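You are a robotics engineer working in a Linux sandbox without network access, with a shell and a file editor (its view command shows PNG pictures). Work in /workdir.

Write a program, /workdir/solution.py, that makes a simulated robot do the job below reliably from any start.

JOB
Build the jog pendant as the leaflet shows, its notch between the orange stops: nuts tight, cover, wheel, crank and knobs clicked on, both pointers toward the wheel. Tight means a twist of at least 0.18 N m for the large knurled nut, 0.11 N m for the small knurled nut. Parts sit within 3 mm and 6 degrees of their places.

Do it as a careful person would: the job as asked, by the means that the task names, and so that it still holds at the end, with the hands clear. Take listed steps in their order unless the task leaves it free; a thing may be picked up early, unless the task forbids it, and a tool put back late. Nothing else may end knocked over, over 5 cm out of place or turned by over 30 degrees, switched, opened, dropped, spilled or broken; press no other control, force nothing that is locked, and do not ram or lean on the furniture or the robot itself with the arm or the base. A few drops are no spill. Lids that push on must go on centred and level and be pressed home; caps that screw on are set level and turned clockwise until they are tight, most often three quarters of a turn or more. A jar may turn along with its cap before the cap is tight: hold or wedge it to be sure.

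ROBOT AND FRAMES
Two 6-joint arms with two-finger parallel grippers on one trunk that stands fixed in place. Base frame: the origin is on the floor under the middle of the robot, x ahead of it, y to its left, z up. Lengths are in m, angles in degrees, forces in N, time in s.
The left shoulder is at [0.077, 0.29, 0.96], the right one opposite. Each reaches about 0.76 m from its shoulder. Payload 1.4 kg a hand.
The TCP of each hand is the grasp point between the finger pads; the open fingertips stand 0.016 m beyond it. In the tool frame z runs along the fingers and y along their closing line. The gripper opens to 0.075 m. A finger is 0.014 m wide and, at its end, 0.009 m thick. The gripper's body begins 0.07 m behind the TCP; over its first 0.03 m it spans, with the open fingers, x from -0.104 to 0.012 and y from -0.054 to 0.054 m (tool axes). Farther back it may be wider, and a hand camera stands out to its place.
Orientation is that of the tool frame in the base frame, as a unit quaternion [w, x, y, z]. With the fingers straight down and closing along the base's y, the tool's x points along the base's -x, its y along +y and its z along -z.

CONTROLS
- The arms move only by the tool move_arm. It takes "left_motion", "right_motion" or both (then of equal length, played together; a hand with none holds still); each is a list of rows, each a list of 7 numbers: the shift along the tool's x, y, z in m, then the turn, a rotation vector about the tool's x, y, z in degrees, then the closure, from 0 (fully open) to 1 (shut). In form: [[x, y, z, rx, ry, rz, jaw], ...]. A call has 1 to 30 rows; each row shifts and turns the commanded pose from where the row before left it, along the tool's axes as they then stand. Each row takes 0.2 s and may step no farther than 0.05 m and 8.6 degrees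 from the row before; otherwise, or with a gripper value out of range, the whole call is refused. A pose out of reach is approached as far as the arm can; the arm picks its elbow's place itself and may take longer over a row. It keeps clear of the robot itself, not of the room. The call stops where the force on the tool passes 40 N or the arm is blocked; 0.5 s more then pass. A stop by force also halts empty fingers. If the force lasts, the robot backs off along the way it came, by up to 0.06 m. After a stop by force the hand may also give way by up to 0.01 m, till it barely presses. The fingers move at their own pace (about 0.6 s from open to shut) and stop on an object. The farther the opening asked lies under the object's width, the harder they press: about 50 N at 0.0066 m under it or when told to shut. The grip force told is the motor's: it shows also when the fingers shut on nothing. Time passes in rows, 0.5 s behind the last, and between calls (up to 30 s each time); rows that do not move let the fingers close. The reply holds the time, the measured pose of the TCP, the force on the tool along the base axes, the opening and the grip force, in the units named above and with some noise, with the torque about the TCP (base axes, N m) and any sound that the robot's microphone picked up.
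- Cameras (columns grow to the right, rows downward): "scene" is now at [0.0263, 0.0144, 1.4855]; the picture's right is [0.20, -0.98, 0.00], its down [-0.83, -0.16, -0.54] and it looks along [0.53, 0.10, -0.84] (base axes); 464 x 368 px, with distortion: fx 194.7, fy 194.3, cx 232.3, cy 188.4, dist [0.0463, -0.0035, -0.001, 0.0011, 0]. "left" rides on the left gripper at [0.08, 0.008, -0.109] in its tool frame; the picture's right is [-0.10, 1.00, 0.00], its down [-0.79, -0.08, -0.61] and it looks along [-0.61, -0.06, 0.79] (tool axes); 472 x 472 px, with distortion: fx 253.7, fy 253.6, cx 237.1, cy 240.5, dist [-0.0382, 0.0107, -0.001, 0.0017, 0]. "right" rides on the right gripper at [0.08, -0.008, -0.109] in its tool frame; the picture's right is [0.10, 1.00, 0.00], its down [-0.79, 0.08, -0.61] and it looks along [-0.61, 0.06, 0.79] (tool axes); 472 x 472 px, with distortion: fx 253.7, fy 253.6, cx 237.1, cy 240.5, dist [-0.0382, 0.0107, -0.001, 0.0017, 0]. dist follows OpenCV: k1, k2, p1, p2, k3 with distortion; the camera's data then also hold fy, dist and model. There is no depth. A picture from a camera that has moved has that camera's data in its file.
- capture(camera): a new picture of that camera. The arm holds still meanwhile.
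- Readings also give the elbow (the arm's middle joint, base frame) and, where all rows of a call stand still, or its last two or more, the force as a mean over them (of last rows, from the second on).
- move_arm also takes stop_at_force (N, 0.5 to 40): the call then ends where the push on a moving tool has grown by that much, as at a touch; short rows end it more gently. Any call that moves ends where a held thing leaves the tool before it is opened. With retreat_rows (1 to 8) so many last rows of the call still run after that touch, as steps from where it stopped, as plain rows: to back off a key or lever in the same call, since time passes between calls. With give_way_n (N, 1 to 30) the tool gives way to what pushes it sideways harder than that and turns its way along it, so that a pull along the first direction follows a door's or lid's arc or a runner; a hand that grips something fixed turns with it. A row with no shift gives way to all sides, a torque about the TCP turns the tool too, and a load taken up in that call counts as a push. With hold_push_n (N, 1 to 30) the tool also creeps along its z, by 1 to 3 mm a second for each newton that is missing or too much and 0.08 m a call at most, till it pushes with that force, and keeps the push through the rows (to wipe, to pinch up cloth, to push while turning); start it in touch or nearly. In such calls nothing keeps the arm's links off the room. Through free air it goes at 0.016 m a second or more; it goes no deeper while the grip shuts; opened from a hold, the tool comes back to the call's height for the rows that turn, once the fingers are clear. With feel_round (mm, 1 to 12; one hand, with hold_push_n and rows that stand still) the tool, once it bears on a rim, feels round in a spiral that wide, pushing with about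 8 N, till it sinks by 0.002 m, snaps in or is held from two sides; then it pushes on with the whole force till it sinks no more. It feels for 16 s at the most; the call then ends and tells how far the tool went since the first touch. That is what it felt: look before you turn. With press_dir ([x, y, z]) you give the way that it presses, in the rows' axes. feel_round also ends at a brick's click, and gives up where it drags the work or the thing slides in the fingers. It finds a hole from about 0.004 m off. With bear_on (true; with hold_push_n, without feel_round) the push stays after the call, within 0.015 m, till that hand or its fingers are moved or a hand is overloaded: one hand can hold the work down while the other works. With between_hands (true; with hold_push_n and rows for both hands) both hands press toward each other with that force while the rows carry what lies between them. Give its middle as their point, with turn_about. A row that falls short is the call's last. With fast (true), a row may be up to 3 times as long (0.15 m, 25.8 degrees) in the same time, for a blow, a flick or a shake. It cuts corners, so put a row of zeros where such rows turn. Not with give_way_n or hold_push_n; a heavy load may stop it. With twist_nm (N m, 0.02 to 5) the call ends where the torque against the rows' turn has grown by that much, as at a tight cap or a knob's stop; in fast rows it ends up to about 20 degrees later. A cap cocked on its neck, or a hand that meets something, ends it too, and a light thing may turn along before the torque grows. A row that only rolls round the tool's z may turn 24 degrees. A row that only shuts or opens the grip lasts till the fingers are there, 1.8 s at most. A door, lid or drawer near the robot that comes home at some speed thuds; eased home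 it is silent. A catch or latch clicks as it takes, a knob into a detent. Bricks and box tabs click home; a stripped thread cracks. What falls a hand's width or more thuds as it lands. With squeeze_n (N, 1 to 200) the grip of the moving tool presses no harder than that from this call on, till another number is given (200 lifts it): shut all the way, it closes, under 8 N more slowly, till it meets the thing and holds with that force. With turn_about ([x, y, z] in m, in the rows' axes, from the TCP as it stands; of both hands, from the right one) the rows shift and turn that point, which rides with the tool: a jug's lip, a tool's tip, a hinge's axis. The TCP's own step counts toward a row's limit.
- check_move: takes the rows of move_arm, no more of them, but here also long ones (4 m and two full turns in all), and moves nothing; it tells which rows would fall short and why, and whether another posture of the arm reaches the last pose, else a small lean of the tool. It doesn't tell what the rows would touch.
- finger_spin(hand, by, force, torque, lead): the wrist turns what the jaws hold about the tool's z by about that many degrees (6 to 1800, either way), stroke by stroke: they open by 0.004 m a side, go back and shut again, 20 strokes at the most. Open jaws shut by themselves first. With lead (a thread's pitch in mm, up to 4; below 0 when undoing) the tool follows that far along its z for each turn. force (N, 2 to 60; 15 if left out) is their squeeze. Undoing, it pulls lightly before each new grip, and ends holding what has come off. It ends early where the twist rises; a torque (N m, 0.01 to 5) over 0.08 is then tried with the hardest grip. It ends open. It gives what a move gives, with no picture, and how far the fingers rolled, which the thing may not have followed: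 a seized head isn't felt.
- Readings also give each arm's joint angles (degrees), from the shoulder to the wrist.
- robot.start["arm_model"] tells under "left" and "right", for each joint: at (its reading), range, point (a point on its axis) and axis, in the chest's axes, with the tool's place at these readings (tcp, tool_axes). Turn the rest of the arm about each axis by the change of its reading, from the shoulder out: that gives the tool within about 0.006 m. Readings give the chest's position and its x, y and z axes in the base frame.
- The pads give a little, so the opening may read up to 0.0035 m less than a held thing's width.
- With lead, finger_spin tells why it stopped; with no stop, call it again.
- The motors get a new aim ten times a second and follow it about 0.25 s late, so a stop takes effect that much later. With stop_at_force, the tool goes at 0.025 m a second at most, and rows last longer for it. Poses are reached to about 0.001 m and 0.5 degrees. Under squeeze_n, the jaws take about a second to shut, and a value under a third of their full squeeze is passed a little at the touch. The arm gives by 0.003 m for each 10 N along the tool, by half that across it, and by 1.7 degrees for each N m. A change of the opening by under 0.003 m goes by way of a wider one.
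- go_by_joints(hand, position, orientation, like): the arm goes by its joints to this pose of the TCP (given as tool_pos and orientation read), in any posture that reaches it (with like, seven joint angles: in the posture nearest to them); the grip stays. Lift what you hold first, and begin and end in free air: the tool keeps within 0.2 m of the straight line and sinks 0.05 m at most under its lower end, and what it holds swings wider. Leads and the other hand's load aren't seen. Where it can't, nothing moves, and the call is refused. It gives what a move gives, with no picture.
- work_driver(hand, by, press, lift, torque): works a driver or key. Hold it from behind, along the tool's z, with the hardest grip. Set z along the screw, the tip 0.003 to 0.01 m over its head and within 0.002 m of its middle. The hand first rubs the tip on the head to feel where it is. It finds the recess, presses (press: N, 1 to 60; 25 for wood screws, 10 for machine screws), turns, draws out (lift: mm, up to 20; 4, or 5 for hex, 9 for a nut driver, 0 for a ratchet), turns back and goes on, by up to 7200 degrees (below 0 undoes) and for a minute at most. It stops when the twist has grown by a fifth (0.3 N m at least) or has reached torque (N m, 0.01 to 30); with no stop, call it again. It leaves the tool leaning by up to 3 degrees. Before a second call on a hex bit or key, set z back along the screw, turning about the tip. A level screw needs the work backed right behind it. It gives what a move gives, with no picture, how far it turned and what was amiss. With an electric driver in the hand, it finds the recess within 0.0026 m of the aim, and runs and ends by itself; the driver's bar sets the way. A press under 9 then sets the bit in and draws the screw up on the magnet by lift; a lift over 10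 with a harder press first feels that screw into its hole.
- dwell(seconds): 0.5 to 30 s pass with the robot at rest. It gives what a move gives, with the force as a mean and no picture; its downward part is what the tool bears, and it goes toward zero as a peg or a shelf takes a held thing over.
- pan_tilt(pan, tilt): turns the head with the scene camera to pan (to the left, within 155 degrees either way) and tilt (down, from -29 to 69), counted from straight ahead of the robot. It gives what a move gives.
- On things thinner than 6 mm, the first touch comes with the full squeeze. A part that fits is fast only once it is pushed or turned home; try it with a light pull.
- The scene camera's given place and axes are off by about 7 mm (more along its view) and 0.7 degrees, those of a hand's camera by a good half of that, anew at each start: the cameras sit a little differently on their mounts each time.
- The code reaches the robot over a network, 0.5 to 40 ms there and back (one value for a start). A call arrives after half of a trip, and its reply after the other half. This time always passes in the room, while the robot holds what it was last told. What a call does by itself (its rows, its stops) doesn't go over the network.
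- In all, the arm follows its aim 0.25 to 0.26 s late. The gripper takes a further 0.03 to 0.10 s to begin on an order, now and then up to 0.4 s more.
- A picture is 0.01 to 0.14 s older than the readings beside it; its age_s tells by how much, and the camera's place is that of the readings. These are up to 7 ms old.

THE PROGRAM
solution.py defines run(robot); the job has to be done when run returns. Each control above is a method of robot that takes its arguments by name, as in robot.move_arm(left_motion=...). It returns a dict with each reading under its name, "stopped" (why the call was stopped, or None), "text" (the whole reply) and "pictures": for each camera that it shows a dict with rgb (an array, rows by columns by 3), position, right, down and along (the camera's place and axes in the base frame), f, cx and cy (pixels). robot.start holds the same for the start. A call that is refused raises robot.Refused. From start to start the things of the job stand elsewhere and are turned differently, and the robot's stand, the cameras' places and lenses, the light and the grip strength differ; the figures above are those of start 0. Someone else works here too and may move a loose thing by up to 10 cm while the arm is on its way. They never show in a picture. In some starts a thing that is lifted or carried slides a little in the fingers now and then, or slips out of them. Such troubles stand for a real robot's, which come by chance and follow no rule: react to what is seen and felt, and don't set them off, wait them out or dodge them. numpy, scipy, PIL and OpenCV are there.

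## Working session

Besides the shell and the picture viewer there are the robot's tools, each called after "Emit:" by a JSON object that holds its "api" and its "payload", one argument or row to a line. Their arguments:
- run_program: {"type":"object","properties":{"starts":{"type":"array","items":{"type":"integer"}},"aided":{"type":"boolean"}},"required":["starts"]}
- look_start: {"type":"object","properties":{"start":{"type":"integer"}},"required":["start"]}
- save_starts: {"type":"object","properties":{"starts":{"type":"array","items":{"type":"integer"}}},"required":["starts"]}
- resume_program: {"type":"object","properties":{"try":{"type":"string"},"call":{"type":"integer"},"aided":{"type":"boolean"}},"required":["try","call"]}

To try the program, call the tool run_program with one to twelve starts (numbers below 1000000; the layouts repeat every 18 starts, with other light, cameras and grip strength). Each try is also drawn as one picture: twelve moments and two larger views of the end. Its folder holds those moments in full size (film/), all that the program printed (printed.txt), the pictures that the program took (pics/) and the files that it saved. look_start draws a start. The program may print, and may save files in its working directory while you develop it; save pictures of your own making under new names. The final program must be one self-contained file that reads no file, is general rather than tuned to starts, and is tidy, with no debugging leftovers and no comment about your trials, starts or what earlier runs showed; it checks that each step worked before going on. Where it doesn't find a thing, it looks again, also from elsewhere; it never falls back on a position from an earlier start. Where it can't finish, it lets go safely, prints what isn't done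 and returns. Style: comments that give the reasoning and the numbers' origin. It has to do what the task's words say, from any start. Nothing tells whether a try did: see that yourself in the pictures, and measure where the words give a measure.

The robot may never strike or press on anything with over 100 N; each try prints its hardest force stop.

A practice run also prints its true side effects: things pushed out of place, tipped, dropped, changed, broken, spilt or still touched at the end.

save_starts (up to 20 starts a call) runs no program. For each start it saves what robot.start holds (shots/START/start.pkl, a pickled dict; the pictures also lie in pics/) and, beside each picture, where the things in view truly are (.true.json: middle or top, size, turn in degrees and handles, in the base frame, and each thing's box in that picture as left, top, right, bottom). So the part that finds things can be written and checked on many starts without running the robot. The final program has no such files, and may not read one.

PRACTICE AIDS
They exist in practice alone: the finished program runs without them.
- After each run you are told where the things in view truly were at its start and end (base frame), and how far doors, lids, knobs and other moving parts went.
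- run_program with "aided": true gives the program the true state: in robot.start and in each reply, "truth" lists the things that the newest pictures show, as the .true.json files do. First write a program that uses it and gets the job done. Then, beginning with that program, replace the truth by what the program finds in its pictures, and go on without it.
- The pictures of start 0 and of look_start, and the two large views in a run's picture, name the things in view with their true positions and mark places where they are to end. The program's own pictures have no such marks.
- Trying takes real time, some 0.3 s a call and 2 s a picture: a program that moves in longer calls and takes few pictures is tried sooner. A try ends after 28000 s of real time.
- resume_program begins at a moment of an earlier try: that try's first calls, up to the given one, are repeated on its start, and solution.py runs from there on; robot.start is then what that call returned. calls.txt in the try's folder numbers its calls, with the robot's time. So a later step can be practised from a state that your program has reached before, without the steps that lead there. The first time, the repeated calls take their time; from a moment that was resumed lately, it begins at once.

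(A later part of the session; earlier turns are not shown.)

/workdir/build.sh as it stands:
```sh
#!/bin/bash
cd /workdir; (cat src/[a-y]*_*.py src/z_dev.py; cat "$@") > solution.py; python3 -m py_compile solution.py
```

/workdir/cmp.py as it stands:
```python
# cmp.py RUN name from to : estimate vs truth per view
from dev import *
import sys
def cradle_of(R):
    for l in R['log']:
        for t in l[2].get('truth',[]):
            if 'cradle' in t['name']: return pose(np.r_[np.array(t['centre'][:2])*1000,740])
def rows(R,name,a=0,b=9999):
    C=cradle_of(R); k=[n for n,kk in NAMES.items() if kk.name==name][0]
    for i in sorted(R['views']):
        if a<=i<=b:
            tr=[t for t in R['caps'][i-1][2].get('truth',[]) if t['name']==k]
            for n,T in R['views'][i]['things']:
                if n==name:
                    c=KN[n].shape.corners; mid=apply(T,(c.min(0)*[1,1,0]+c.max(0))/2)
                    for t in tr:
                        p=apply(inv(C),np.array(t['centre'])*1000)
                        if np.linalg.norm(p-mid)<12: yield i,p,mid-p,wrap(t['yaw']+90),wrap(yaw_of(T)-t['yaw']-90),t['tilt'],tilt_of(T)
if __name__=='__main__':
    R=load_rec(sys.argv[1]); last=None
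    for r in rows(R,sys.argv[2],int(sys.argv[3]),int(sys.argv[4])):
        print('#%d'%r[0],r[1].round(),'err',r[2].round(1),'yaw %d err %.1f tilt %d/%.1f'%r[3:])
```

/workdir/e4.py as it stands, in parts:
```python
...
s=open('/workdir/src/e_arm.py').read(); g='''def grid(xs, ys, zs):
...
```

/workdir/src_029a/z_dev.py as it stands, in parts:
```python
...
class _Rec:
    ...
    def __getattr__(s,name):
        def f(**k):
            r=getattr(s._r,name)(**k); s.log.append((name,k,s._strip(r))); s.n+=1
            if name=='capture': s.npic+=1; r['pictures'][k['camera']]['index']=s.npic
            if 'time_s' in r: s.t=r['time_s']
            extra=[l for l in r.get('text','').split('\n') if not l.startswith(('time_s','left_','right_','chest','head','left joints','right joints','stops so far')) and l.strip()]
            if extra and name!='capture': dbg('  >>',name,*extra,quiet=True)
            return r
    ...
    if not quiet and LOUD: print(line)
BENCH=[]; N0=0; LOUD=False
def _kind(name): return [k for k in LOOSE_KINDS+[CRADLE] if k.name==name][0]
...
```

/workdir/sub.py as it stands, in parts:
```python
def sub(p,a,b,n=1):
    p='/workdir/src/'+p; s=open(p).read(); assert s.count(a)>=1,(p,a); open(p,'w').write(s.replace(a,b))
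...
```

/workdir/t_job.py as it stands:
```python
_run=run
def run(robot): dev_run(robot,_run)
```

```bash
cd /workdir; python3 - <<'E'
from sub import *
sub('z_dev.py',"        def f(**k):\n","        def f(**k):\n            if s.t>CAP: raise RuntimeError('time cap')\n")
sub('z_dev.py',"BENCH=[]; N0=0;","CAP=3100; BENCH=[]; N0=0;")
E
./build.sh t_job.py; cp -r src src_029
```

```text
(no output)
```

Emit:
{"api": "run_program", "payload": {
  "starts": [1,3,8,12,15,4],
  "aided": true
}}

```text
start 1: the program ran to its end; ended at 2535 s after 1585 calls; force stops 0; side effects: jog shell on the floor; jog board on the floor; jog encoder on the floor; jog switch0 on the floor; jog switch1 on the floor; jog gland on the floor; picture: runs/029_start1/film.png
truly, at the start (base frame, m): back shell middle [0.447, 0.16, 0.749], turned -92.0 degrees; circuit board middle [0.407, 0.379, 0.749], turned -96.0 degrees; round encoder middle [0.577, 0.355, 0.763], turned 45.0 degrees; rotary switch middle [0.516, 0.251, 0.76], turned -25.0 degrees; rotary switch middle [0.615, 0.25, 0.76], turned 113.0 degrees; cable gland middle [0.586, 0.181, 0.747], turned 9.0 degrees; scale ring middle [0.377, -0.298, 0.75], turned -162.0 degrees; front cover middle [0.419, -0.071, 0.746], turned -89.0 degrees; large knurled nut middle [0.534, -0.072, 0.744], turned 126.0 degrees; hand wheel middle [0.544, -0.162, 0.747], turned -93.0 degrees; crank handle middle [0.438, -0.229, 0.753], turned -153.0 degrees; small knurled nut middle [0.48, -0.251, 0.744], turned -54.0 degrees; small knurled nut middle [0.437, -0.143, 0.744], turned 173.0 degrees; selector knob middle [0.595, -0.041, 0.748], turned -173.0 degrees; selector knob middle [0.485, -0.147, 0.748], turned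 54.0 degrees; assembly cradle middle [0.45, 0.03, 0.752], turned -90.0 degrees
truly, at the end (base frame, m): round encoder middle [0.224, 0.14, 0.018], turned -105.0 degrees; rotary switch middle [0.295, 0.044, 0.01], turned -32.0 degrees; rotary switch middle [0.186, 0.222, 0.01], turned -140.0 degrees; scale ring middle [0.283, 0.285, 0.016], turned -39.0 degrees; front cover middle [0.305, 0.244, 0.006], turned 29.0 degrees; large knurled nut middle [0.283, 0.284, 0.023], turned -136.0 degrees; hand wheel middle [0.544, -0.162, 0.747], turned -93.0 degrees; crank handle middle [0.438, -0.229, 0.753], turned -153.0 degrees; small knurled nut middle [0.31, 0.235, 0.017], turned 111.0 degrees; small knurled nut middle [0.327, 0.206, 0.017], turned -15.0 degrees; selector knob middle [0.595, -0.041, 0.748], turned -173.0 degrees; selector knob middle [0.485, -0.147, 0.748], turned 54.0 degrees; crank block middle [0.375, -0.254, 0.747], turned -80.0 degrees; board rest middle [0.425, 0.24, 0.748], turned -90.0 degrees; ring peg middle [0.385, -0.175, 0.748], turned -90.0 degrees; assembly cradle middle [0.45, 0.03, 0.752], turned -90.0 degrees
Stopped, because a part has sprung off and does not click on again.
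Not done: large nut, wheel, near knob, far knob, crank.
real 2385 cpu 277

start 3: the program ran to its end; ended at 2184 s after 1399 calls; force stops 0; side effects: none; picture: runs/029_start3/film.png
truly, at the start (base frame, m): back shell middle [0.511, 0.278, 0.749], turned -91.0 degrees; circuit board middle [0.446, 0.39, 0.765], turned -117.0 degrees; round encoder middle [0.667, 0.41, 0.763], turned -123.0 degrees; rotary switch middle [0.442, 0.53, 0.76], turned 92.0 degrees; rotary switch middle [0.584, 0.444, 0.76], turned -179.0 degrees; cable gland middle [0.583, 0.156, 0.747], turned -3.0 degrees; scale ring middle [0.354, -0.17, 0.743], turned 130.0 degrees; front cover middle [0.415, 0.084, 0.746], turned -90.0 degrees; large knurled nut middle [0.461, -0.061, 0.744], turned -79.0 degrees; hand wheel middle [0.533, -0.012, 0.747], turned -117.0 degrees; small knurled nut middle [0.428, -0.111, 0.744], turned -84.0 degrees; small knurled nut middle [0.532, -0.107, 0.744], turned 138.0 degrees; selector knob middle [0.536, 0.084, 0.748], turned -82.0 degrees; selector knob middle [0.577, 0.045, 0.748], turned -94.0 degrees; step knob middle [0.402, -0.559, 1.001], turned to -0.0 degrees (shut 0.0, open -90.0); axis knob middle [0.431, -0.556, 1.03], turned to -0.0 degrees (shut 0.0, open -135.0)
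truly, at the end (base frame, m): back shell middle [0.397, 0.189, 0.77], turned -102.0 degrees; round encoder middle [0.443, 0.178, 0.79], turned -170.0 degrees; rotary switch middle [0.388, 0.19, 0.791], turned -11.0 degrees; cable gland middle [0.31, 0.207, 0.778], turned -102.0 degrees; scale ring middle [0.444, 0.178, 0.792], turned -96.0 degrees; front cover middle [0.398, 0.188, 0.786], turned -101.0 degrees; large knurled nut middle [0.444, 0.178, 0.799], turned -87.0 degrees; hand wheel middle [0.533, -0.012, 0.747], turned -117.0 degrees; crank handle middle [0.354, 0.029, 0.753], turned 39.0 degrees; small knurled nut middle [0.355, 0.196, 0.799], turned -110.0 degrees; small knurled nut middle [0.388, 0.189, 0.797], turned 125.0 degrees; selector knob middle [0.536, 0.084, 0.748], turned -82.0 degrees; selector knob middle [0.577, 0.045, 0.748], turned -94.0 degrees; assembly cradle middle [0.45, 0.18, 0.752], turned -90.0 degrees; handwheel pendant middle [0.46, -0.568, 1.022], turned -94.0 degrees; board rest middle [0.462, 0.409, 0.748], turned -105.0 degrees
truly, parts that move: step knob turns from 0 (shut) to -90 (open) degrees: -0 at the start, -0 to -0 on the way, -0 at the end; axis knob turns from 0 (shut) to -135 (open) degrees: -0 at the start, -0 to -0 on the way, -0 at the end
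Stopped, because the fingers did not get the large nut.
Not done: large nut, wheel, near knob, far knob, crank.
real 2149 cpu 265

start 8: the program ran to its end; ended at 2213 s after 1411 calls; force stops 0; side effects: jog shell on the floor; jog board on the floor; jog encoder on the floor; picture: runs/029_start8/film.png
truly, at the start (base frame, m): back shell middle [0.424, 0.192, 0.749], turned -89.0 degrees; circuit board middle [0.409, 0.423, 0.757], turned 80.0 degrees; round encoder middle [0.565, 0.028, 0.763], turned -128.0 degrees; rotary switch middle [0.638, 0.302, 0.76], turned 48.0 degrees; rotary switch middle [0.302, 0.38, 0.76], turned -164.0 degrees; scale ring middle [0.458, -0.226, 0.749], turned 161.0 degrees; front cover middle [0.361, -0.044, 0.746], turned -90.0 degrees; large knurled nut middle [0.399, -0.129, 0.744], turned -58.0 degrees; hand wheel middle [0.552, -0.149, 0.747], turned 112.0 degrees; crank handle middle [0.447, -0.14, 0.753], turned 41.0 degrees; small knurled nut middle [0.383, -0.232, 0.744], turned -28.0 degrees; small knurled nut middle [0.44, -0.215, 0.744], turned -158.0 degrees; selector knob middle [0.495, -0.021, 0.748], turned -97.0 degrees; selector knob middle [0.488, -0.13, 0.748], turned -67.0 degrees; assembly cradle middle [0.4, 0.08, 0.752], turned -90.0 degrees; board rest middle [0.375, 0.29, 0.748], turned -90.0 degrees
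truly, at the end (base frame, m): back shell middle [0.215, 0.194, 0.037], turned -24.0 degrees; round encoder middle [0.208, 0.457, 0.018], turned 16.0 degrees; cable gland middle [0.185, 0.115, 0.066], turned -24.0 degrees; scale ring middle [0.429, -0.085, 0.758], turned -123.0 degrees; front cover middle [0.399, -0.041, 0.754], turned -136.0 degrees; large knurled nut middle [0.399, -0.129, 0.744], turned -58.0 degrees; hand wheel middle [0.552, -0.149, 0.747], turned 112.0 degrees; crank handle middle [0.447, -0.14, 0.753], turned 41.0 degrees; small knurled nut middle [0.369, -0.01, 0.772], turned -23.0 degrees; small knurled nut middle [0.439, -0.215, 0.744], turned -158.0 degrees; selector knob middle [0.495, -0.021, 0.748], turned -97.0 degrees; selector knob middle [0.488, -0.13, 0.748], turned -67.0 degrees; board rest middle [0.375, 0.29, 0.748], turned -90.0 degrees; crank block middle [0.33, -0.21, 0.747], turned -90.0 degrees; ring peg middle [0.335, -0.125, 0.748], turned -90.0 degrees; assembly cradle middle [0.4, 0.08, 0.752], turned -90.0 degrees
Stopped, because a part has sprung off and does not click on again.
Not done: near nut, far nut, large nut, wheel, near knob, far knob, crank.
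real 2230 cpu 271

start 12: the program ran to its end; ended at 2835 s after 1867 calls; force stops 0; side effects: none; picture: runs/029_start12/film.png
truly, at the start (base frame, m): back shell middle [0.371, 0.2, 0.749], turned -91.0 degrees; circuit board middle [0.548, 0.205, 0.749], turned 166.0 degrees; round encoder middle [0.421, 0.367, 0.763], turned 21.0 degrees; rotary switch middle [0.478, 0.268, 0.76], turned -140.0 degrees; rotary switch middle [0.332, 0.394, 0.76], turned 36.0 degrees; cable gland middle [0.436, 0.432, 0.747], turned -123.0 degrees; scale ring middle [0.378, -0.133, 0.749], turned -138.0 degrees; front cover middle [0.372, -0.044, 0.746], turned -89.0 degrees; large knurled nut middle [0.406, -0.152, 0.744], turned -104.0 degrees; hand wheel middle [0.551, -0.137, 0.747], turned -102.0 degrees; crank handle middle [0.382, -0.212, 0.753], turned -153.0 degrees; small knurled nut middle [0.5, -0.206, 0.744], turned -95.0 degrees; small knurled nut middle [0.435, -0.236, 0.744], turned -58.0 degrees; selector knob middle [0.562, -0.016, 0.748], turned 140.0 degrees; selector knob middle [0.473, -0.147, 0.748], turned -74.0 degrees; board rest middle [0.375, 0.29, 0.748], turned -90.0 degrees
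truly, at the end (base frame, m): back shell middle [0.4, 0.08, 0.763], turned -90.0 degrees; cable gland middle [0.311, 0.08, 0.765], turned -90.0 degrees; scale ring middle [0.446, 0.079, 0.788], turned -62.0 degrees; front cover middle [0.4, 0.08, 0.779], turned -90.0 degrees; large knurled nut middle [0.446, 0.08, 0.795], turned -117.0 degrees; hand wheel middle [0.446, 0.08, 0.807], turned -90.0 degrees; crank handle middle [0.446, 0.065, 0.819], turned -122.0 degrees; small knurled nut middle [0.356, 0.08, 0.789], turned -4.0 degrees; small knurled nut middle [0.39, 0.08, 0.789], turned -27.0 degrees; selector knob middle [0.356, 0.08, 0.801], turned -90.0 degrees; selector knob middle [0.39, 0.08, 0.801], turned -91.0 degrees; crank block middle [0.33, -0.21, 0.747], turned -90.0 degrees; board rest middle [0.375, 0.29, 0.748], turned -90.0 degrees; ring peg middle [0.335, -0.125, 0.748], turned -90.0 degrees; assembly cradle middle [0.4, 0.08, 0.752], turned -90.0 degrees; pendant cord middle [0.539, -0.537, 1.065]
The pendant is built.
real 2941 cpu 341

start 15: the program ran to its end; ended at 1851 s after 1223 calls; force stops 0; side effects: none; picture: runs/029_start15/film.png
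truly, at the start (base frame, m): back shell middle [0.5, 0.131, 0.749], turned -89.0 degrees; circuit board middle [0.467, 0.199, 0.76], turned -88.0 degrees; round encoder middle [0.636, 0.303, 0.763], turned -81.0 degrees; rotary switch middle [0.572, 0.278, 0.76], turned 106.0 degrees; rotary switch middle [0.471, 0.37, 0.76], turned 114.0 degrees; cable gland middle [0.568, 0.332, 0.747], turned -54.0 degrees; scale ring middle [0.434, -0.263, 0.757], turned -175.0 degrees; front cover middle [0.471, -0.075, 0.746], turned -89.0 degrees; large knurled nut middle [0.503, -0.178, 0.744], turned -88.0 degrees; hand wheel middle [0.637, -0.046, 0.747], turned -97.0 degrees; crank handle middle [0.492, -0.225, 0.753], turned -174.0 degrees; small knurled nut middle [0.63, -0.217, 0.744], turned -127.0 degrees; small knurled nut middle [0.584, -0.245, 0.744], turned -111.0 degrees; selector knob middle [0.568, -0.168, 0.748], turned -63.0 degrees; selector knob middle [0.622, -0.161, 0.748], turned -65.0 degrees; ring peg middle [0.435, -0.175, 0.748], turned -90.0 degrees
truly, at the end (base frame, m): back shell middle [0.5, 0.03, 0.763], turned -90.0 degrees; round encoder middle [0.547, 0.029, 0.786], turned -125.0 degrees; rotary switch middle [0.457, 0.03, 0.783], turned 90.0 degrees; rotary switch middle [0.491, 0.03, 0.783], turned 179.0 degrees; cable gland middle [0.411, 0.03, 0.765], turned -90.0 degrees; scale ring middle [0.547, 0.029, 0.788], turned -132.0 degrees; front cover middle [0.5, 0.03, 0.779], turned -90.0 degrees; large knurled nut middle [0.546, 0.029, 0.798], turned -68.0 degrees; hand wheel middle [0.637, -0.046, 0.747], turned -97.0 degrees; crank handle middle [0.492, -0.225, 0.753], turned -174.0 degrees; small knurled nut middle [0.456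, 0.03, 0.789], turned -98.0 degrees; small knurled nut middle [0.49, 0.03, 0.789], turned -63.0 degrees; selector knob middle [0.568, -0.168, 0.748], turned -63.0 degrees; selector knob middle [0.622, -0.161, 0.748], turned -65.0 degrees; crank block middle [0.451, -0.274, 0.747], turned -92.0 degrees; board rest middle [0.474, 0.243, 0.748], turned -88.0 degrees
Stopped, because no arm can turn the nut.
Not done: large nut, wheel, near knob, far knob, crank.
real 2027 cpu 271

start 4: the program ran to its end; ended at 2753 s after 1799 calls; force stops 1, the hardest at 40 N; side effects: none; picture: runs/029_start4/film.png
truly, at the start (base frame, m): back shell middle [0.397, 0.166, 0.749], turned -87.0 degrees; circuit board middle [0.471, 0.305, 0.765], turned -85.0 degrees; round encoder middle [0.533, 0.126, 0.763], turned 172.0 degrees; rotary switch middle [0.586, 0.332, 0.76], turned -138.0 degrees; rotary switch middle [0.53, 0.202, 0.76], turned 98.0 degrees; cable gland middle [0.356, 0.392, 0.747], turned 84.0 degrees; scale ring middle [0.461, -0.18, 0.743], turned 37.0 degrees; front cover middle [0.444, -0.083, 0.746], turned 92.0 degrees; large knurled nut middle [0.5, -0.16, 0.744], turned -107.0 degrees; hand wheel middle [0.565, -0.211, 0.747], turned -87.0 degrees; crank handle middle [0.437, -0.297, 0.746], turned -114.0 degrees; small knurled nut middle [0.444, -0.278, 0.744], turned -86.0 degrees; small knurled nut middle [0.6, -0.267, 0.744], turned -123.0 degrees; selector knob middle [0.586, -0.013, 0.748], turned 83.0 degrees; assembly cradle middle [0.45, 0.03, 0.752], turned -90.0 degrees; board rest middle [0.464, 0.274, 0.748], turned -85.0 degrees
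truly, at the end (base frame, m): back shell middle [0.45, 0.03, 0.763], turned -90.0 degrees; cable gland middle [0.361, 0.03, 0.765], turned -90.0 degrees; scale ring middle [0.496, 0.029, 0.788], turned 67.0 degrees; front cover middle [0.45, 0.03, 0.779], turned -90.0 degrees; large knurled nut middle [0.496, 0.03, 0.795], turned -91.0 degrees; hand wheel middle [0.496, 0.03, 0.807], turned -90.0 degrees; crank handle middle [0.437, -0.297, 0.746], turned -114.0 degrees; small knurled nut middle [0.406, 0.03, 0.789], turned -6.0 degrees; small knurled nut middle [0.44, 0.03, 0.789], turned -90.0 degrees; selector knob middle [0.44, 0.03, 0.801], turned -90.0 degrees; selector knob middle [0.406, 0.03, 0.801], turned -91.0 degrees; crank block middle [0.38, -0.26, 0.747], turned -90.0 degrees; ring peg middle [0.385, -0.175, 0.748], turned -90.0 degrees; board rest middle [0.464, 0.274, 0.748], turned -85.0 degrees; assembly cradle middle [0.45, 0.03, 0.752], turned -90.0 degrees; pendant cord middle [0.589, -0.587, 1.065]
Stopped, because no arm can take the crank to its place.
Not done: crank.
real 2842 cpu 364
```

```bash
cd /workdir; cat ev; for s in 1 8 3; do echo "=== $s"; P="TROUBLE|DONE|relay|>>" W=150 ./ev 029_start$s | head -70; done
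```

```text
#!/bin/bash
# ev run [from to] : key events
d=$(ls -d /workdir/runs/$1 | tail -1)
awk -v a=${2:-0} -v b=${3:-99999} '($1+0>=a && $1+0<=b)' $d/log.txt | grep -E "${P:-errand|relay|TROUBLE|>>|seated|found|gone|flip}" | grep -v "stops so far: [0-9]*, the hardest at [0-9]* N$" | sed 's/   */ /g; s/^ //; s/-0\.0\([] ]\)/0\1/g; s/\([ []\)0\.0\([] ]\)/\10\2/g; s/>> move_arm //; s/\[True, True\]//; s/; the commanded pose.*//; s/(the readings are.*//; s/\.00 / /g; s/ [0-9]*s / /' | cut -c1-${W:-120}
=== 1
118 DONE shell 0 
122 relay circuit board left 3.85 [-40.0 310.0 0] 30.00
195 DONE board 0 
250 DONE near switch 0 
296 DONE far switch 0 
348 DONE encoder 0 
400 DONE gland 0 
439 heard: snap
447 DONE cover 1 cover [0 0 39] 0 0
451 relay scale ring right 9.02 [-85.0 -110.0 0] 90.00
529 DONE ring 1 cover [0 0 39] 0 0
579 DONE near nut 1 cover [0 0 39] 0 0 d nut [-44 0 52] -50 0
666 stopped in row 30 (left hand): the torque grew by the amount asked
671 stopped in row 12 (left hand): the torque grew by the amount asked
678 DONE near nut 1 cover [0 0 39] 0 0 d nut [-44 0 49] -45 0
740 DONE far nut 1 cover [0 0 39] 0 0 d nut [-10 0 52] 81 0 d nut [-44 0 49] -44 0
771 heard: pop
775 heard: snap
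847 stopped in row 3 (left hand): the torque grew by the amount asked
857 stopped in row 4 (left hand): the torque grew by the amount asked
863 DONE far nut 1 cover [0 0 39] 2 0 d nut [-10 0 49] 83 0 d nut [-44 -2 49] -42 0
906 DONE large nut 1 cover [0 0 39] 2 0 d nut [46 2 58] -141 0 d nut [-10 0 49] 83 0 d nut [-44 -2 49] -42 0
1003 heard: pop stopped in row 22 (left hand): the torque grew by the amount asked
1004 TROUBLE a part has sprung off
1059 heard: snap
1085 heard: pop stopped in row 3 (left hand): the torque grew by the amount asked
1086 TROUBLE a part has sprung off
1149 the left upper arm leant on something, up to 4 N
1149 TROUBLE the left arm was stopped: it leant on something
1150 the left upper arm leant on something, up to 4 N heard: thud, thud, thud, thud
1205 TROUBLE a part has sprung off and does not click on again
1259 TROUBLE a part has sprung off and does not click on again
1323 TROUBLE a part has sprung off and does not click on again
1366 TROUBLE a part has sprung off and does not click on again
1430 TROUBLE a part has sprung off and does not click on again
1484 TROUBLE a part has sprung off and does not click on again
1535 TROUBLE a part has sprung off and does not click on again
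1581 TROUBLE a part has sprung off and does not click on again
=== 8
121 DONE shell 0 
125 relay circuit board left 2.25 [65.0 295.0 0] 105.00
194 DONE board 0 
235 DONE near switch 0 
304 DONE far switch 0 
366 DONE encoder 0 
399 relay cable gland left 6.08 [65.0 340.0 0] -60.00
431 TROUBLE the left arm cannot reach [ 69. 250. 39.]
433 TROUBLE the left arm cannot reach [ 70. 250. 39.]
435 TROUBLE the left arm cannot reach [ 71. 250. 39.]
437 TROUBLE the left arm cannot reach [ 71. 250. 39.]
439 TROUBLE the left arm cannot reach [ 71. 250. 39.]
441 TROUBLE the left arm cannot reach [ 71. 250. 39.]
541 DONE gland 0 
597 heard: snap
605 DONE cover 1 cover [0 0 39] 0 0
634 TROUBLE the scale ring does not sit in the fingers as it should
699 DONE ring 1 cover [0 0 39] 0 0
872 TROUBLE the near nut does not go into its place
934 heard: pop
934 TROUBLE a part has sprung off
997 TROUBLE a part has sprung off and does not click on again
1062 TROUBLE a part has sprung off and does not click on again
1063 heard: thud, thud, thud, thud
1117 TROUBLE a part has sprung off and does not click on again
1177 TROUBLE a part has sprung off and does not click on again
1239 TROUBLE a part has sprung off and does not click on again
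1300 TROUBLE a part has sprung off and does not click on again
1352 TROUBLE a part has sprung off and does not click on again
1407 TROUBLE a part has sprung off and does not click on again
=== 3
50 right hand out of reach, approached as far as the arm can: row 11 (row 11: the arm would meet the other arm; short by 0.006 m and 4.0 degrees)
51 TROUBLE the right arm was stopped: out of reach
154 DONE shell 0 
209 DONE board 0 
259 DONE near switch 0 
302 DONE far switch 0 
380 DONE encoder 0 
433 DONE gland 0 
486 heard: snap
495 DONE cover 1 cover [0 0 39] 0 0
502 relay scale ring left 5.11 [-10.0 -170.0 0] 30.00
510 TROUBLE the scale ring is no longer where it was
526 relay scale ring left 6.12 [-10.0 -170.0 0] 30.00
533 TROUBLE the scale ring is no longer where it was
545 relay scale ring left 7.36 [-10.0 -170.0 0] 30.00
552 TROUBLE the scale ring is no longer where it was
563 relay scale ring left 8.40 [-10.0 -170.0 0] 30.00
656 DONE ring 1 cover [0 0 39] 0 0
703 DONE near nut 1 cover [0 -1 39] 0 0 d nut [-44 0 52] -12 0
789 stopped in row 30 (left hand): the torque grew by the amount asked
794 stopped in row 12 (left hand): the torque grew by the amount asked
800 DONE near nut 1 cover [0 0 39] 0 0 d nut [-44 0 49] -9 0
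807 relay small nut right 1.15 [-10.0 -185.0 0] 30.00
881 DONE far nut 1 cover [0 0 39] 0 0 d nut [-44 0 49] -9 0 d nut [-10 0 52] -135 0
964 stopped in row 17 (left hand): the torque grew by the amount asked
969 stopped in row 7 (left hand): the torque grew by the amount asked
976 DONE far nut 1 cover [0 0 39] 0 0 d nut [-44 0 49] -9 0 d nut [-10 0 49] -135 0
1021 DONE large nut 1 cover [0 0 39] 0 0 d nut [46 -1 58] 39 0 d nut [-44 0 49] -9 0 d nut [-10 0 49] -134 0
1107 stopped in row 30 (left hand): the torque grew by the amount asked
1114 stopped in row 19 (left hand): the torque grew by the amount asked
1121 heard: pop stopped in row 5 (left hand): the torque grew by the amount asked
1122 TROUBLE a part has sprung off
1182 TROUBLE a part has sprung off and does not click on again
1190 heard: snap
1234 TROUBLE the fingers did not get the large nut
1251 TROUBLE the fingers did not get the large nut
1270 TROUBLE the fingers did not get the large nut
1293 TROUBLE the fingers did not get the large nut
1308 TROUBLE the fingers did not get the large nut
1325 TROUBLE the fingers did not get the large nut
1344 TROUBLE the fingers did not get the large nut
1359 TROUBLE the fingers did not get the large nut
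1378 TROUBLE the fingers did not get the large nut
1395 TROUBLE the fingers did not get the large nut
```

```bash
cd /workdir; for s in 12 15 4; do echo "=== $s"; P="TROUBLE|DONE|relay|>>" W=130 ./ev 029_start$s | sed 's/ cover \[.*//' | head -70; done
```

```text
=== 12
115 DONE shell 0 
171 DONE board 0 
264 DONE near switch 0 
326 DONE far switch 0 
380 DONE encoder 0 
567 TROUBLE the gland does not go into its place
629 DONE gland 0 
684 heard: snap
693 DONE cover 1
757 DONE ring 1
808 DONE near nut 1
900 stopped in row 16 (left hand): the torque grew by the amount asked
905 stopped in row 7 (left hand): the torque grew by the amount asked
911 DONE near nut 1
970 DONE far nut 1
1066 stopped in row 10 (left hand): the torque grew by the amount asked
1071 stopped in row 14 (left hand): the torque grew by the amount asked
1077 DONE far nut 1
1134 DONE large nut 1
1235 heard: pop stopped in row 19 (left hand): the torque grew by the amount asked
1236 TROUBLE a part has sprung off
1289 heard: snap
1306 stopped in row 4 (left hand): the torque grew by the amount asked
1311 heard: pop stopped in row 4 (left hand): the torque grew by the amount asked
1312 TROUBLE a part has sprung off
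1353 heard: snap
1368 heard: pop stopped in row 3 (left hand): the torque grew by the amount asked
1369 TROUBLE a part has sprung off
1400 heard: snap
1419 heard: pop stopped in row 3 (left hand): the torque grew by the amount asked
1420 TROUBLE a part has sprung off
1477 heard: snap
1500 heard: pop stopped in row 7 (left hand): the torque grew by the amount asked
1501 TROUBLE a part has sprung off
1541 heard: snap
1560 stopped in row 4 (left hand): the torque grew by the amount asked
1567 stopped in row 4 (left hand): the torque grew by the amount asked
1573 DONE large nut 1
1579 relay hand wheel right 1.18 [5.0 -110.0 0] 0.00
1653 heard: snap
1663 DONE wheel 2
1668 relay knob right 2.44 [35.0 -80.0 0] -90.00
1744 heard: snap
1754 DONE near knob 3
1799 heard: snap
1809 DONE far knob 4
1849 heard: snap
1857 DONE crank 5
=== 15
109 DONE shell 0 
156 DONE board 0 
221 DONE near switch 0 
225 relay rotary switch left 1.78 [-55.0 325.0 0] 90.00
322 DONE far switch 0 
384 DONE encoder 0 
570 TROUBLE the gland does not go into its place
642 DONE gland 0 
648 relay front cover left 3 [-10.0 100.0 0] 0.00
723 heard: snap
732 DONE cover 1
797 DONE ring 1
856 DONE near nut 1
944 stopped in row 13 (left hand): the torque grew by the amount asked
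949 stopped in row 12 (left hand): the torque grew by the amount asked
955 DONE near nut 1
997 DONE far nut 1
1108 stopped in row 9 (left hand): the torque grew by the amount asked
1118 stopped in row 15 (left hand): the torque grew by the amount asked
1124 DONE far nut 1
1129 relay large nut right 1.05 [-100.0 -95.0 0] 0.00
1202 DONE large nut 1
1202 TROUBLE no arm can turn the nut
1204 TROUBLE no arm can turn the nut
1206 TROUBLE no arm can turn the nut
1208 TROUBLE no arm can turn the nut
1210 TROUBLE no arm can turn the nut
1212 TROUBLE no arm can turn the nut
1214 TROUBLE no arm can turn the nut
1216 TROUBLE no arm can turn the nut
1218 TROUBLE no arm can turn the nut
1220 TROUBLE no arm can turn the nut
=== 4
133 DONE shell 0 
174 DONE board 0 
229 DONE near switch 0 
281 DONE far switch 0 
330 DONE encoder 0 
334 relay cable gland left 11.19 [-55.0 310.0 0] -90.00
559 TROUBLE the gland does not go into its place
746 TROUBLE the gland does not go into its place
850 DONE gland 0 
855 relay front cover right 3.58 [-70.0 145.0 0] -105.00
929 heard: snap
937 DONE cover 1
983 DONE ring 1
1022 DONE near nut 1
1111 stopped in row 18 (left hand): the torque grew by the amount asked
1116 stopped in row 3 (left hand): the torque grew by the amount asked
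1121 DONE near nut 1
1139 stopped in row 5 (right hand): the force on the tool passed its limit at 40 N 
1139 TROUBLE the right arm was stopped: stopped in row 5 (right hand): the force on the tool passed its limit at 40 N 
1244 DONE far nut 1
1331 stopped in row 7 (left hand): the torque grew by the amount asked
1336 stopped in row 8 (left hand): the torque grew by the amount asked
1342 DONE far nut 1
1390 DONE large nut 1
1484 stopped in row 9 (left hand): the torque grew by the amount asked
1489 stopped in row 9 (left hand): the torque grew by the amount asked
1495 DONE large nut 1
1536 heard: snap
1544 DONE wheel 2
1548 relay knob right 6.23 [20.0 85.0 0] -120.00
1619 heard: snap
1629 DONE near knob 3
1634 relay knob right 3.32 [-55.0 -80.0 0] 0.00
1727 heard: snap
1735 DONE far knob 4
1742 TROUBLE no arm can take the crank to its place
1748 TROUBLE no arm can take the crank to its place
1754 TROUBLE no arm can take the crank to its place
1760 TROUBLE no arm can take the crank to its place
1766 TROUBLE no arm can take the crank to its place
1772 TROUBLE no arm can take the crank to its place
1778 TROUBLE no arm can take the crank to its place
1784 TROUBLE no arm can take the crank to its place
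1790 TROUBLE no arm can take the crank to its place
1796 TROUBLE no arm can take the crank to its place
```

```bash
cd /workdir; P="stroke|nut miss|>>|seated" W=200 ./ev 029_start1 740 1010 | grep -v "nut miss" | sed 's/ the torque grew.*asked/T/; s/d nut//g' | cut -c1-170
```

```text
740 seated small nut 0.66 [0.1 0 0.1 0.6 -2.6 0] [-9.7 0 48.6]  #269
752 stroke 15 80 twist 0.10 [-1.3 0.2 1.4] 22.40 None  [-10 0 52] 7 0  [-44 0 49] -45 0
757 stroke 15 80 twist 0.09 [-0.3 -1.5 3.1] 22.60 None  [-10 0 52] -69 0  [-44 0 49] -45 0
764 stroke 15 80 twist 0.13 [-3.9 3.2 0.9] 22.70 None  [-10 0 52] -148 0  [-44 0 49] -44 0
769 stroke 15 80 twist 0.11 [3.3 -0.9 1.1] 22.60 None  [-10 -1 51] 132 0  [-44 0 49] -45 0
771 heard: pop
775 heard: snap
779 stroke 15 80 twist 0.13 [1.0 -0.9 3.2] 22 None  [-10 -1 51] 91 0  [-44 -2 49] -42 0
786 stroke 15 80 twist 0.11 [3.3 -1.5 1.6] 22 None  [-10 -1 51] 16 1  [-44 -2 49] -42 1
793 stroke 15 80 twist 0.13 [-3.2 2.6 1.5] 21.80 None  [-10 0 51] -59 0  [-44 -2 49] -42 0
798 stroke 15 80 twist 0.12 [1.0 -1.6 -0.2] 21.70 None  [-10 0 51] -130 0  [-44 -2 49] -42 0
803 stroke 15 80 twist 0.08 [0.4 -1.5 0.3] 21.60 None  [-10 0 50] 157 0  [-44 -1 49] -42 0
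808 stroke 15 80 twist 0.09 [6.0 -5.6 -0.6] 21.90 None  [-10 0 50] 85 0  [-44 -1 49] -42 0
813 stroke 15 80 twist 0.13 [-5.5 4.0 -0.2] 22.30 None  [-10 0 50] 7 0  [-44 -2 49] -42 0
818 stroke 15 80 twist 0.11 [-1.6 0.7 0.1] 22.70 None  [-10 0 50] -72 0  [-44 -1 49] -42 0
823 stroke 15 80 twist 0.13 [-6.1 4.2 0.8] 22.70 None  [-10 -1 50] -152 0  [-44 -2 49] -42 0
828 stroke 26.90 60 twist 0.07 [3.6 -2.7 0.8] 22.60 None  [-10 -1 49] 149 0  [-44 -2 49] -42 0
835 stroke 26.90 60 twist 0.10 [-5.4 4.3 0.4] 21.80 None  [-10 0 49] 96 0  [-44 -2 49] -42 0
840 stroke 26.90 60 twist 0.14 [-5.1 3.9 0.9] 20.30 None  [-10 0 49] 83 0  [-44 -1 49] -42 0
847 stopped in row 3 (left hand):T
847 stroke 26.90 1.35 twist -0.11 [-3.4 3.4 -1.4] 21.50 stopped in row 3 (left hand): the torque grew by the amount  [-10 -1 49] 84 0  [-44 -2 49] -42 0
857 stopped in row 4 (left hand):T
857 stroke 26.90 3.70 twist 0.06 [2.8 -2.3 0.1] 21.60 stopped in row 4 (left hand): the torque grew by the amount  [-10 0 49] 83 0  [-44 -2 49] -42 0
863 seated small nut 0.64 [-0.4 -0.1 0.6 -0.2 -2.1 0] [-10.2 -0.2 46.1]  #301
906 seated large nut 0.63 [0.1 1.1 -0.2 0.6 -1.4 0] [46.5 1.5 54.1]  #316
923 stroke 15 80 twist 0.06 [-4.8 2.4 -0.8] 25.70 None  [46 1 58] 140 0  [-10 0 49] 83 0  [-44 -2 49] -42 0
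928 stroke 15 80 twist 0.11 [5.9 -3.8 0.2] 25.70 None  [46 1 58] 60 0  [-10 0 49] 83 0  [-44 -2 49] -42 0
933 stroke 15 80 twist 0.01 [7.2 -4.6 0] 25.10 None  [46 1 57] -20 0  [-10 -1 49] 83 0  [-44 -2 49] -42 0
938 stroke 15 80 twist 0.08 [8.7 -5.7 -0.6] 25.10 None  [46 1 57] -95 0  [-10 -1 49] 83 0  [-44 -2 49] -42 0
943 stroke 15 80 twist 0.10 [2.1 -1.5 -0.1] 25.60 None  [46 1 57] -172 0  [-10 -1 49] 83 0  [-44 -2 49] -42 0
948 stroke 15 80 twist 0.07 [-7.9 4.9 1.0] 25.90 None  [46 1 57] 111 0  [-10 0 49] 83 0  [-44 -2 49] -42 0
953 stroke 15 80 twist 0.12 [4.9 -3.3 1.4] 25.90 None  [46 1 56] 32 0  [-10 -1 49] 83 0  [-44 -2 49] -42 0
958 stroke 15 80 twist 0.05 [4.1 -2.8 -0.3] 25.50 None  [46 1 56] -48 0  [-10 0 49] 83 0  [-44 -2 49] -42 0
963 stroke 15 80 twist 0.09 [-2.4 2.3 -0.3] 25.20 None  [46 1 56] -128 0  [-10 -1 49] 83 0  [-44 -2 49] -42 0
968 stroke 15 80 twist 0.03 [3.8 -2.3 -1.5] 24.90 None  [46 1 56] 158 0  [-10 -1 49] 83 0  [-44 -2 49] -42 0
973 stroke 15 80 twist 0.08 [7.4 -4.4 1.2] 25 None  [46 1 56] 83 0  [-10 -1 49] 83 0  [-44 -2 49] -42 0
978 stroke 15 80 twist 0.10 [3.9 -2.4 1.1] 24.80 None  [46 1 55] 15 0  [-10 -1 49] 83 0  [-44 -2 49] -42 0
983 stroke 15 80 twist 0.17 [10.0 -6.0 0.6] 24.90 None  [46 1 55] -58 0  [-10 0 49] 83 0  [-44 -2 49] -42 0
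988 stroke 33.20 60 twist 0 [5.8 -2.3 0] 24.60 None  [46 1 55] -117 0  [-10 -1 49] 83 0  [-44 -2 49] -42 0
993 stroke 33.20 60 twist 0.23 [2.4 -1.3 2.5] 24.50 None  [46 1 55] -154 0  [-10 0 49] 83 0  [-44 -2 49] -42 0
1003 heard: pop stopped in row 22 (left hand):T
1003 stroke 33.20 38.35 twist 0.13 [-1.8 0.5 -0.2] 24.70 stopped in row 22 (left hand): the torque grew by the amount  [47 -2 56] -169 1  [-9 1 51] 78 1  [-43 3 51] -48 1
```

```bash
cd /workdir; cat rj.py; python3 rj.py 029_start1 764 780; grep -n "def tighten" -A48 src_028/h_job.py | grep -n -E "stroke\(|last|twist"; awk '$1>=764 && $1<=780' runs/029_start1/log.txt | grep -v look | cut -c1-150
```

```text
from cmp import *
R=load_rec(sys.argv[1]); C=cradle_of(R)
for i in range(int(sys.argv[2]),int(sys.argv[3])+1):
    n,k,r=R['log'][i]
    if n!='move_arm': continue
    s='right' if 'right_motion' in k else 'left'; m=np.array(k[s+'_motion']); q=r[s+'_orientation']; M=Rotation.from_quat([*q[1:],q[0]]).as_matrix()
    print(i,s[0],len(m),'cmd',(M@m[:,:3].sum(0)*1000).round().astype(int),'q',np.round(r[s+'_joint angles'])[[0,1,3,4,5,6]].astype(int),'at',(np.array(r[s+'_tool_pos'])*1000-C[:3,3]).round(1),'F',np.round(r[s+'_contact_force']).astype(int),r.get('heard') or '',(r['stopped'] or '')[:18])
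764 l 10 cmd [3 4 1] q [37 45 82 36 90 -4] at [-12.8  -7.6  64.8] F [-4  3  1]  
765 l 1 cmd [0 0 0] q [37 45 82 36 91 -4] at [-12.   -6.5  66.8] F [-1  2 -1]  
766 l 6 cmd [ 3 -4  0] q [ 37  48  75  50 106  75] at [-12.1 -10.6  64.9] F [2 0 2]  
768 l 1 cmd [0 0 0] q [ 37  49  75  51 106  75] at [-13.2  -9.4  65.3] F [0 1 1]  
769 l 10 cmd [3 4 1] q [37 45 82 35 91 -4] at [-12.7  -7.2  65.4] F [ 3 -1  1]  
770 l 1 cmd [0 0 0] q [37 44 83 34 91 -4] at [-14.9  -8.6  66.3] F [ 4 -1  2]  
771 l 6 cmd [ 3 -4  0] q [ 38  48  76  51 106  74] at [-26.3 -12.4  67.3] F [-4  2  2] pop 
773 l 11 cmd [ 6  3 -1] q [ 38  48  75  53 105  73] at [-24.5 -11.9  67. ] F [ 2 -1  4]  
775 l 9 cmd [3 1 0] q [ 37  49  74  52 105  75] at [-17.3 -13.8  66.1] F [ 4 -3  3] snap 
777 l 4 cmd [0 0 1] q [ 38  49  74  52 106  76] at [-17.1 -12.2  65.9] F [0 1 2]  
778 l 1 cmd [0 0 0] q [ 38  49  75  51 106  76] at [-16.6 -11.8  65.9] F [ 2 -1  2]  
779 l 10 cmd [4 3 1] q [37 45 82 37 91 -4] at [-14.3  -3.9  65.4] F [ 1 -1  3]  
780 l 1 cmd [0 0 0] q [37 45 82 37 91 -4] at [-15.2  -3.7  66. ] F [ 1 -1  2]  
18:468-            # The last part is turned slowly, since the arm runs on for 0.3 s after a stop, and too much twist
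20:470-            last = turned > 1000 or stops
21:471-            yaws = middle + (np.linspace(30, -30, 31) if last else np.linspace(self.STROKE, -self.STROKE, 11))
30:480-                if np.linalg.norm(miss) < (3 if last else 4.5):
33:483-            yaw, stopped = self.stroke(arm, nut, foot + trim, yaws, 90 * seat.twist + 15 if last else 15, seat.twist + 0.04)
35:485-            # It is tight when a fresh grip meets the twist at once. Before its three turns that is doubted longer.
 764 1104s stroke 15 80.00 twist 0.13 [-3.9 3.2 0.9] 22.70 None d nut [-10 0 52] -148 0 d nut [-44 0 49] -44 0
 767 1107s   nut miss [-1.9 -0.2 1.1] [-2.6 -1.7 1.6] 1.80
 769 1113s stroke 15 80.00 twist 0.11 [3.3 -0.9 1.1] 22.60 None d nut [-10 -1 51] 132 0 d nut [-44 0 49] -45 0
 771 1116s   >> move_arm heard: pop
 772 1116s   nut miss [13.8 3.6 -0.9] [-3.2 -1.8 1.9] 2.30
 774 1119s   nut miss [12.1 3.2 -1.0] [1.0 -0.7 1.6] 4.00
 775 1122s   >> move_arm heard: snap
 776 1122s   nut miss [4.2 3.3 1.6] [4.0 0.2 1.3] 3.20
 779 1129s stroke 15 80.00 twist 0.13 [1.0 -0.9 3.2] 22.00 None d nut [-10 -1 51] 91 0 d nut [-44 -2 49] -42 0
```

```bash
cd /workdir; for s in 3 12; do echo == $s; P="stroke|>>|seated" W=250 ./ev 029_start$s 1100 1575 | grep -v "stopped in row.*asked$"| sed 's/stopped in row \([0-9]*\) (left hand): the torque grew by the amount/T\1/; s/d nut//g' | cut -c1-130 | grep -v "stroke 15" | head -40; done
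```

```text
== 3
1102 stroke 33.20 60 twist 0.05 [-3.2 0.6 0] 24.70 None  [46 -1 55] 64 0  [-44 0 49] -9 0  [-10 0 49] -134 0
1107 stroke 33.20 57.56 twist 0.02 [-0.1 0.8 0] 24.40 T30  [46 -1 55] 27 0  [-44 0 49] -9 0  [-10 0 49] -134 0
1114 stroke 33.20 32.24 twist 0 [0.9 -0.3 -0.7] 24.70 T19  [46 0 55] 16 0  [-44 0 49] -8 0  [-10 0 49] -134 0
1121 stroke 33.20 5.42 twist 0.15 [-0.3 -0.5 0.3] 25 T5  [46 -2 56] 10 1  [-44 4 51] -12 1  [-10 1 51] -138 1
1190 heard: snap
== 12
1134 seated large nut 0.63 [-0.1 0.8 -0.4 1.7 0.3 0] [46.5 0.1 53.9]  #372
1221 stroke 33.20 60 twist 0.05 [4.1 -3.2 -0.7] 24.30 None  [46 -1 55] 62 0  [-44 0 49] 86 0  [-10 0 49] 63 0
1228 stroke 33.20 60 twist 0.20 [4.0 -2.3 0] 25.80 None  [46 0 55] 2 0  [-44 0 49] 86 0  [-10 0 49] 63 0
1235 stroke 33.20 33.93 twist 0.11 [-0.7 -0.5 0.8] 24.70 T19  [47 -2 56] -19 1  [-43 3 52] 83 1  [-9 1 51] 59 1
1289 heard: snap
1306 stroke 33.20 3.05 twist -0.01 [-1.0 0.4 0.5] 24.90 T4  [46 -1 55] -20 0  [-44 1 49] 85 0  [-10 0 49] 62 0
1311 stroke 33.20 3.49 twist 0.15 [0.2 0.2 0.2] 24.40 T4  [46 -2 56] -23 1  [-43 3 51] 82 1  [-10 1 51] 59 1
1353 heard: snap
1368 stroke 33.20 2.62 twist 0.11 [-0.7 -0.1 0.7] 24.90 T3  [47 -2 56] -23 1  [-43 3 51] 83 1  [-9 1 51] 59 1
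1400 heard: snap
1419 stroke 33.20 2.68 twist 0.11 [-2.0 0.8 -0.6] 24.70 T3  [46 -2 56] -23 1  [-43 3 51] 82 1  [-9 1 51] 59 1
1477 heard: snap
1500 stroke 33.20 9.63 twist 0.10 [-1.1 0.8 0.1] 25 T7  [47 -2 56] -30 1  [-43 3 51] 83 1  [-9 1 51] 60 1
1541 heard: snap
1560 stroke 33.20 4.17 twist 0.01 [0.4 0 -0.5] 24.60 T4  [46 0 55] -27 0  [-44 0 49] 86 0  [-10 0 49] 63 0
1567 stroke 33.20 3.63 twist 0 [-1.2 0.4 -0.3] 24.50 T4  [46 0 55] -27 0  [-44 0 49] 86 0  [-10 0 49] 63 0
1573 seated large nut 0.64 [-0.3 0.9 -0.4 -0.2 0.1 0] [46.5 0.2 50.9]  #489
```

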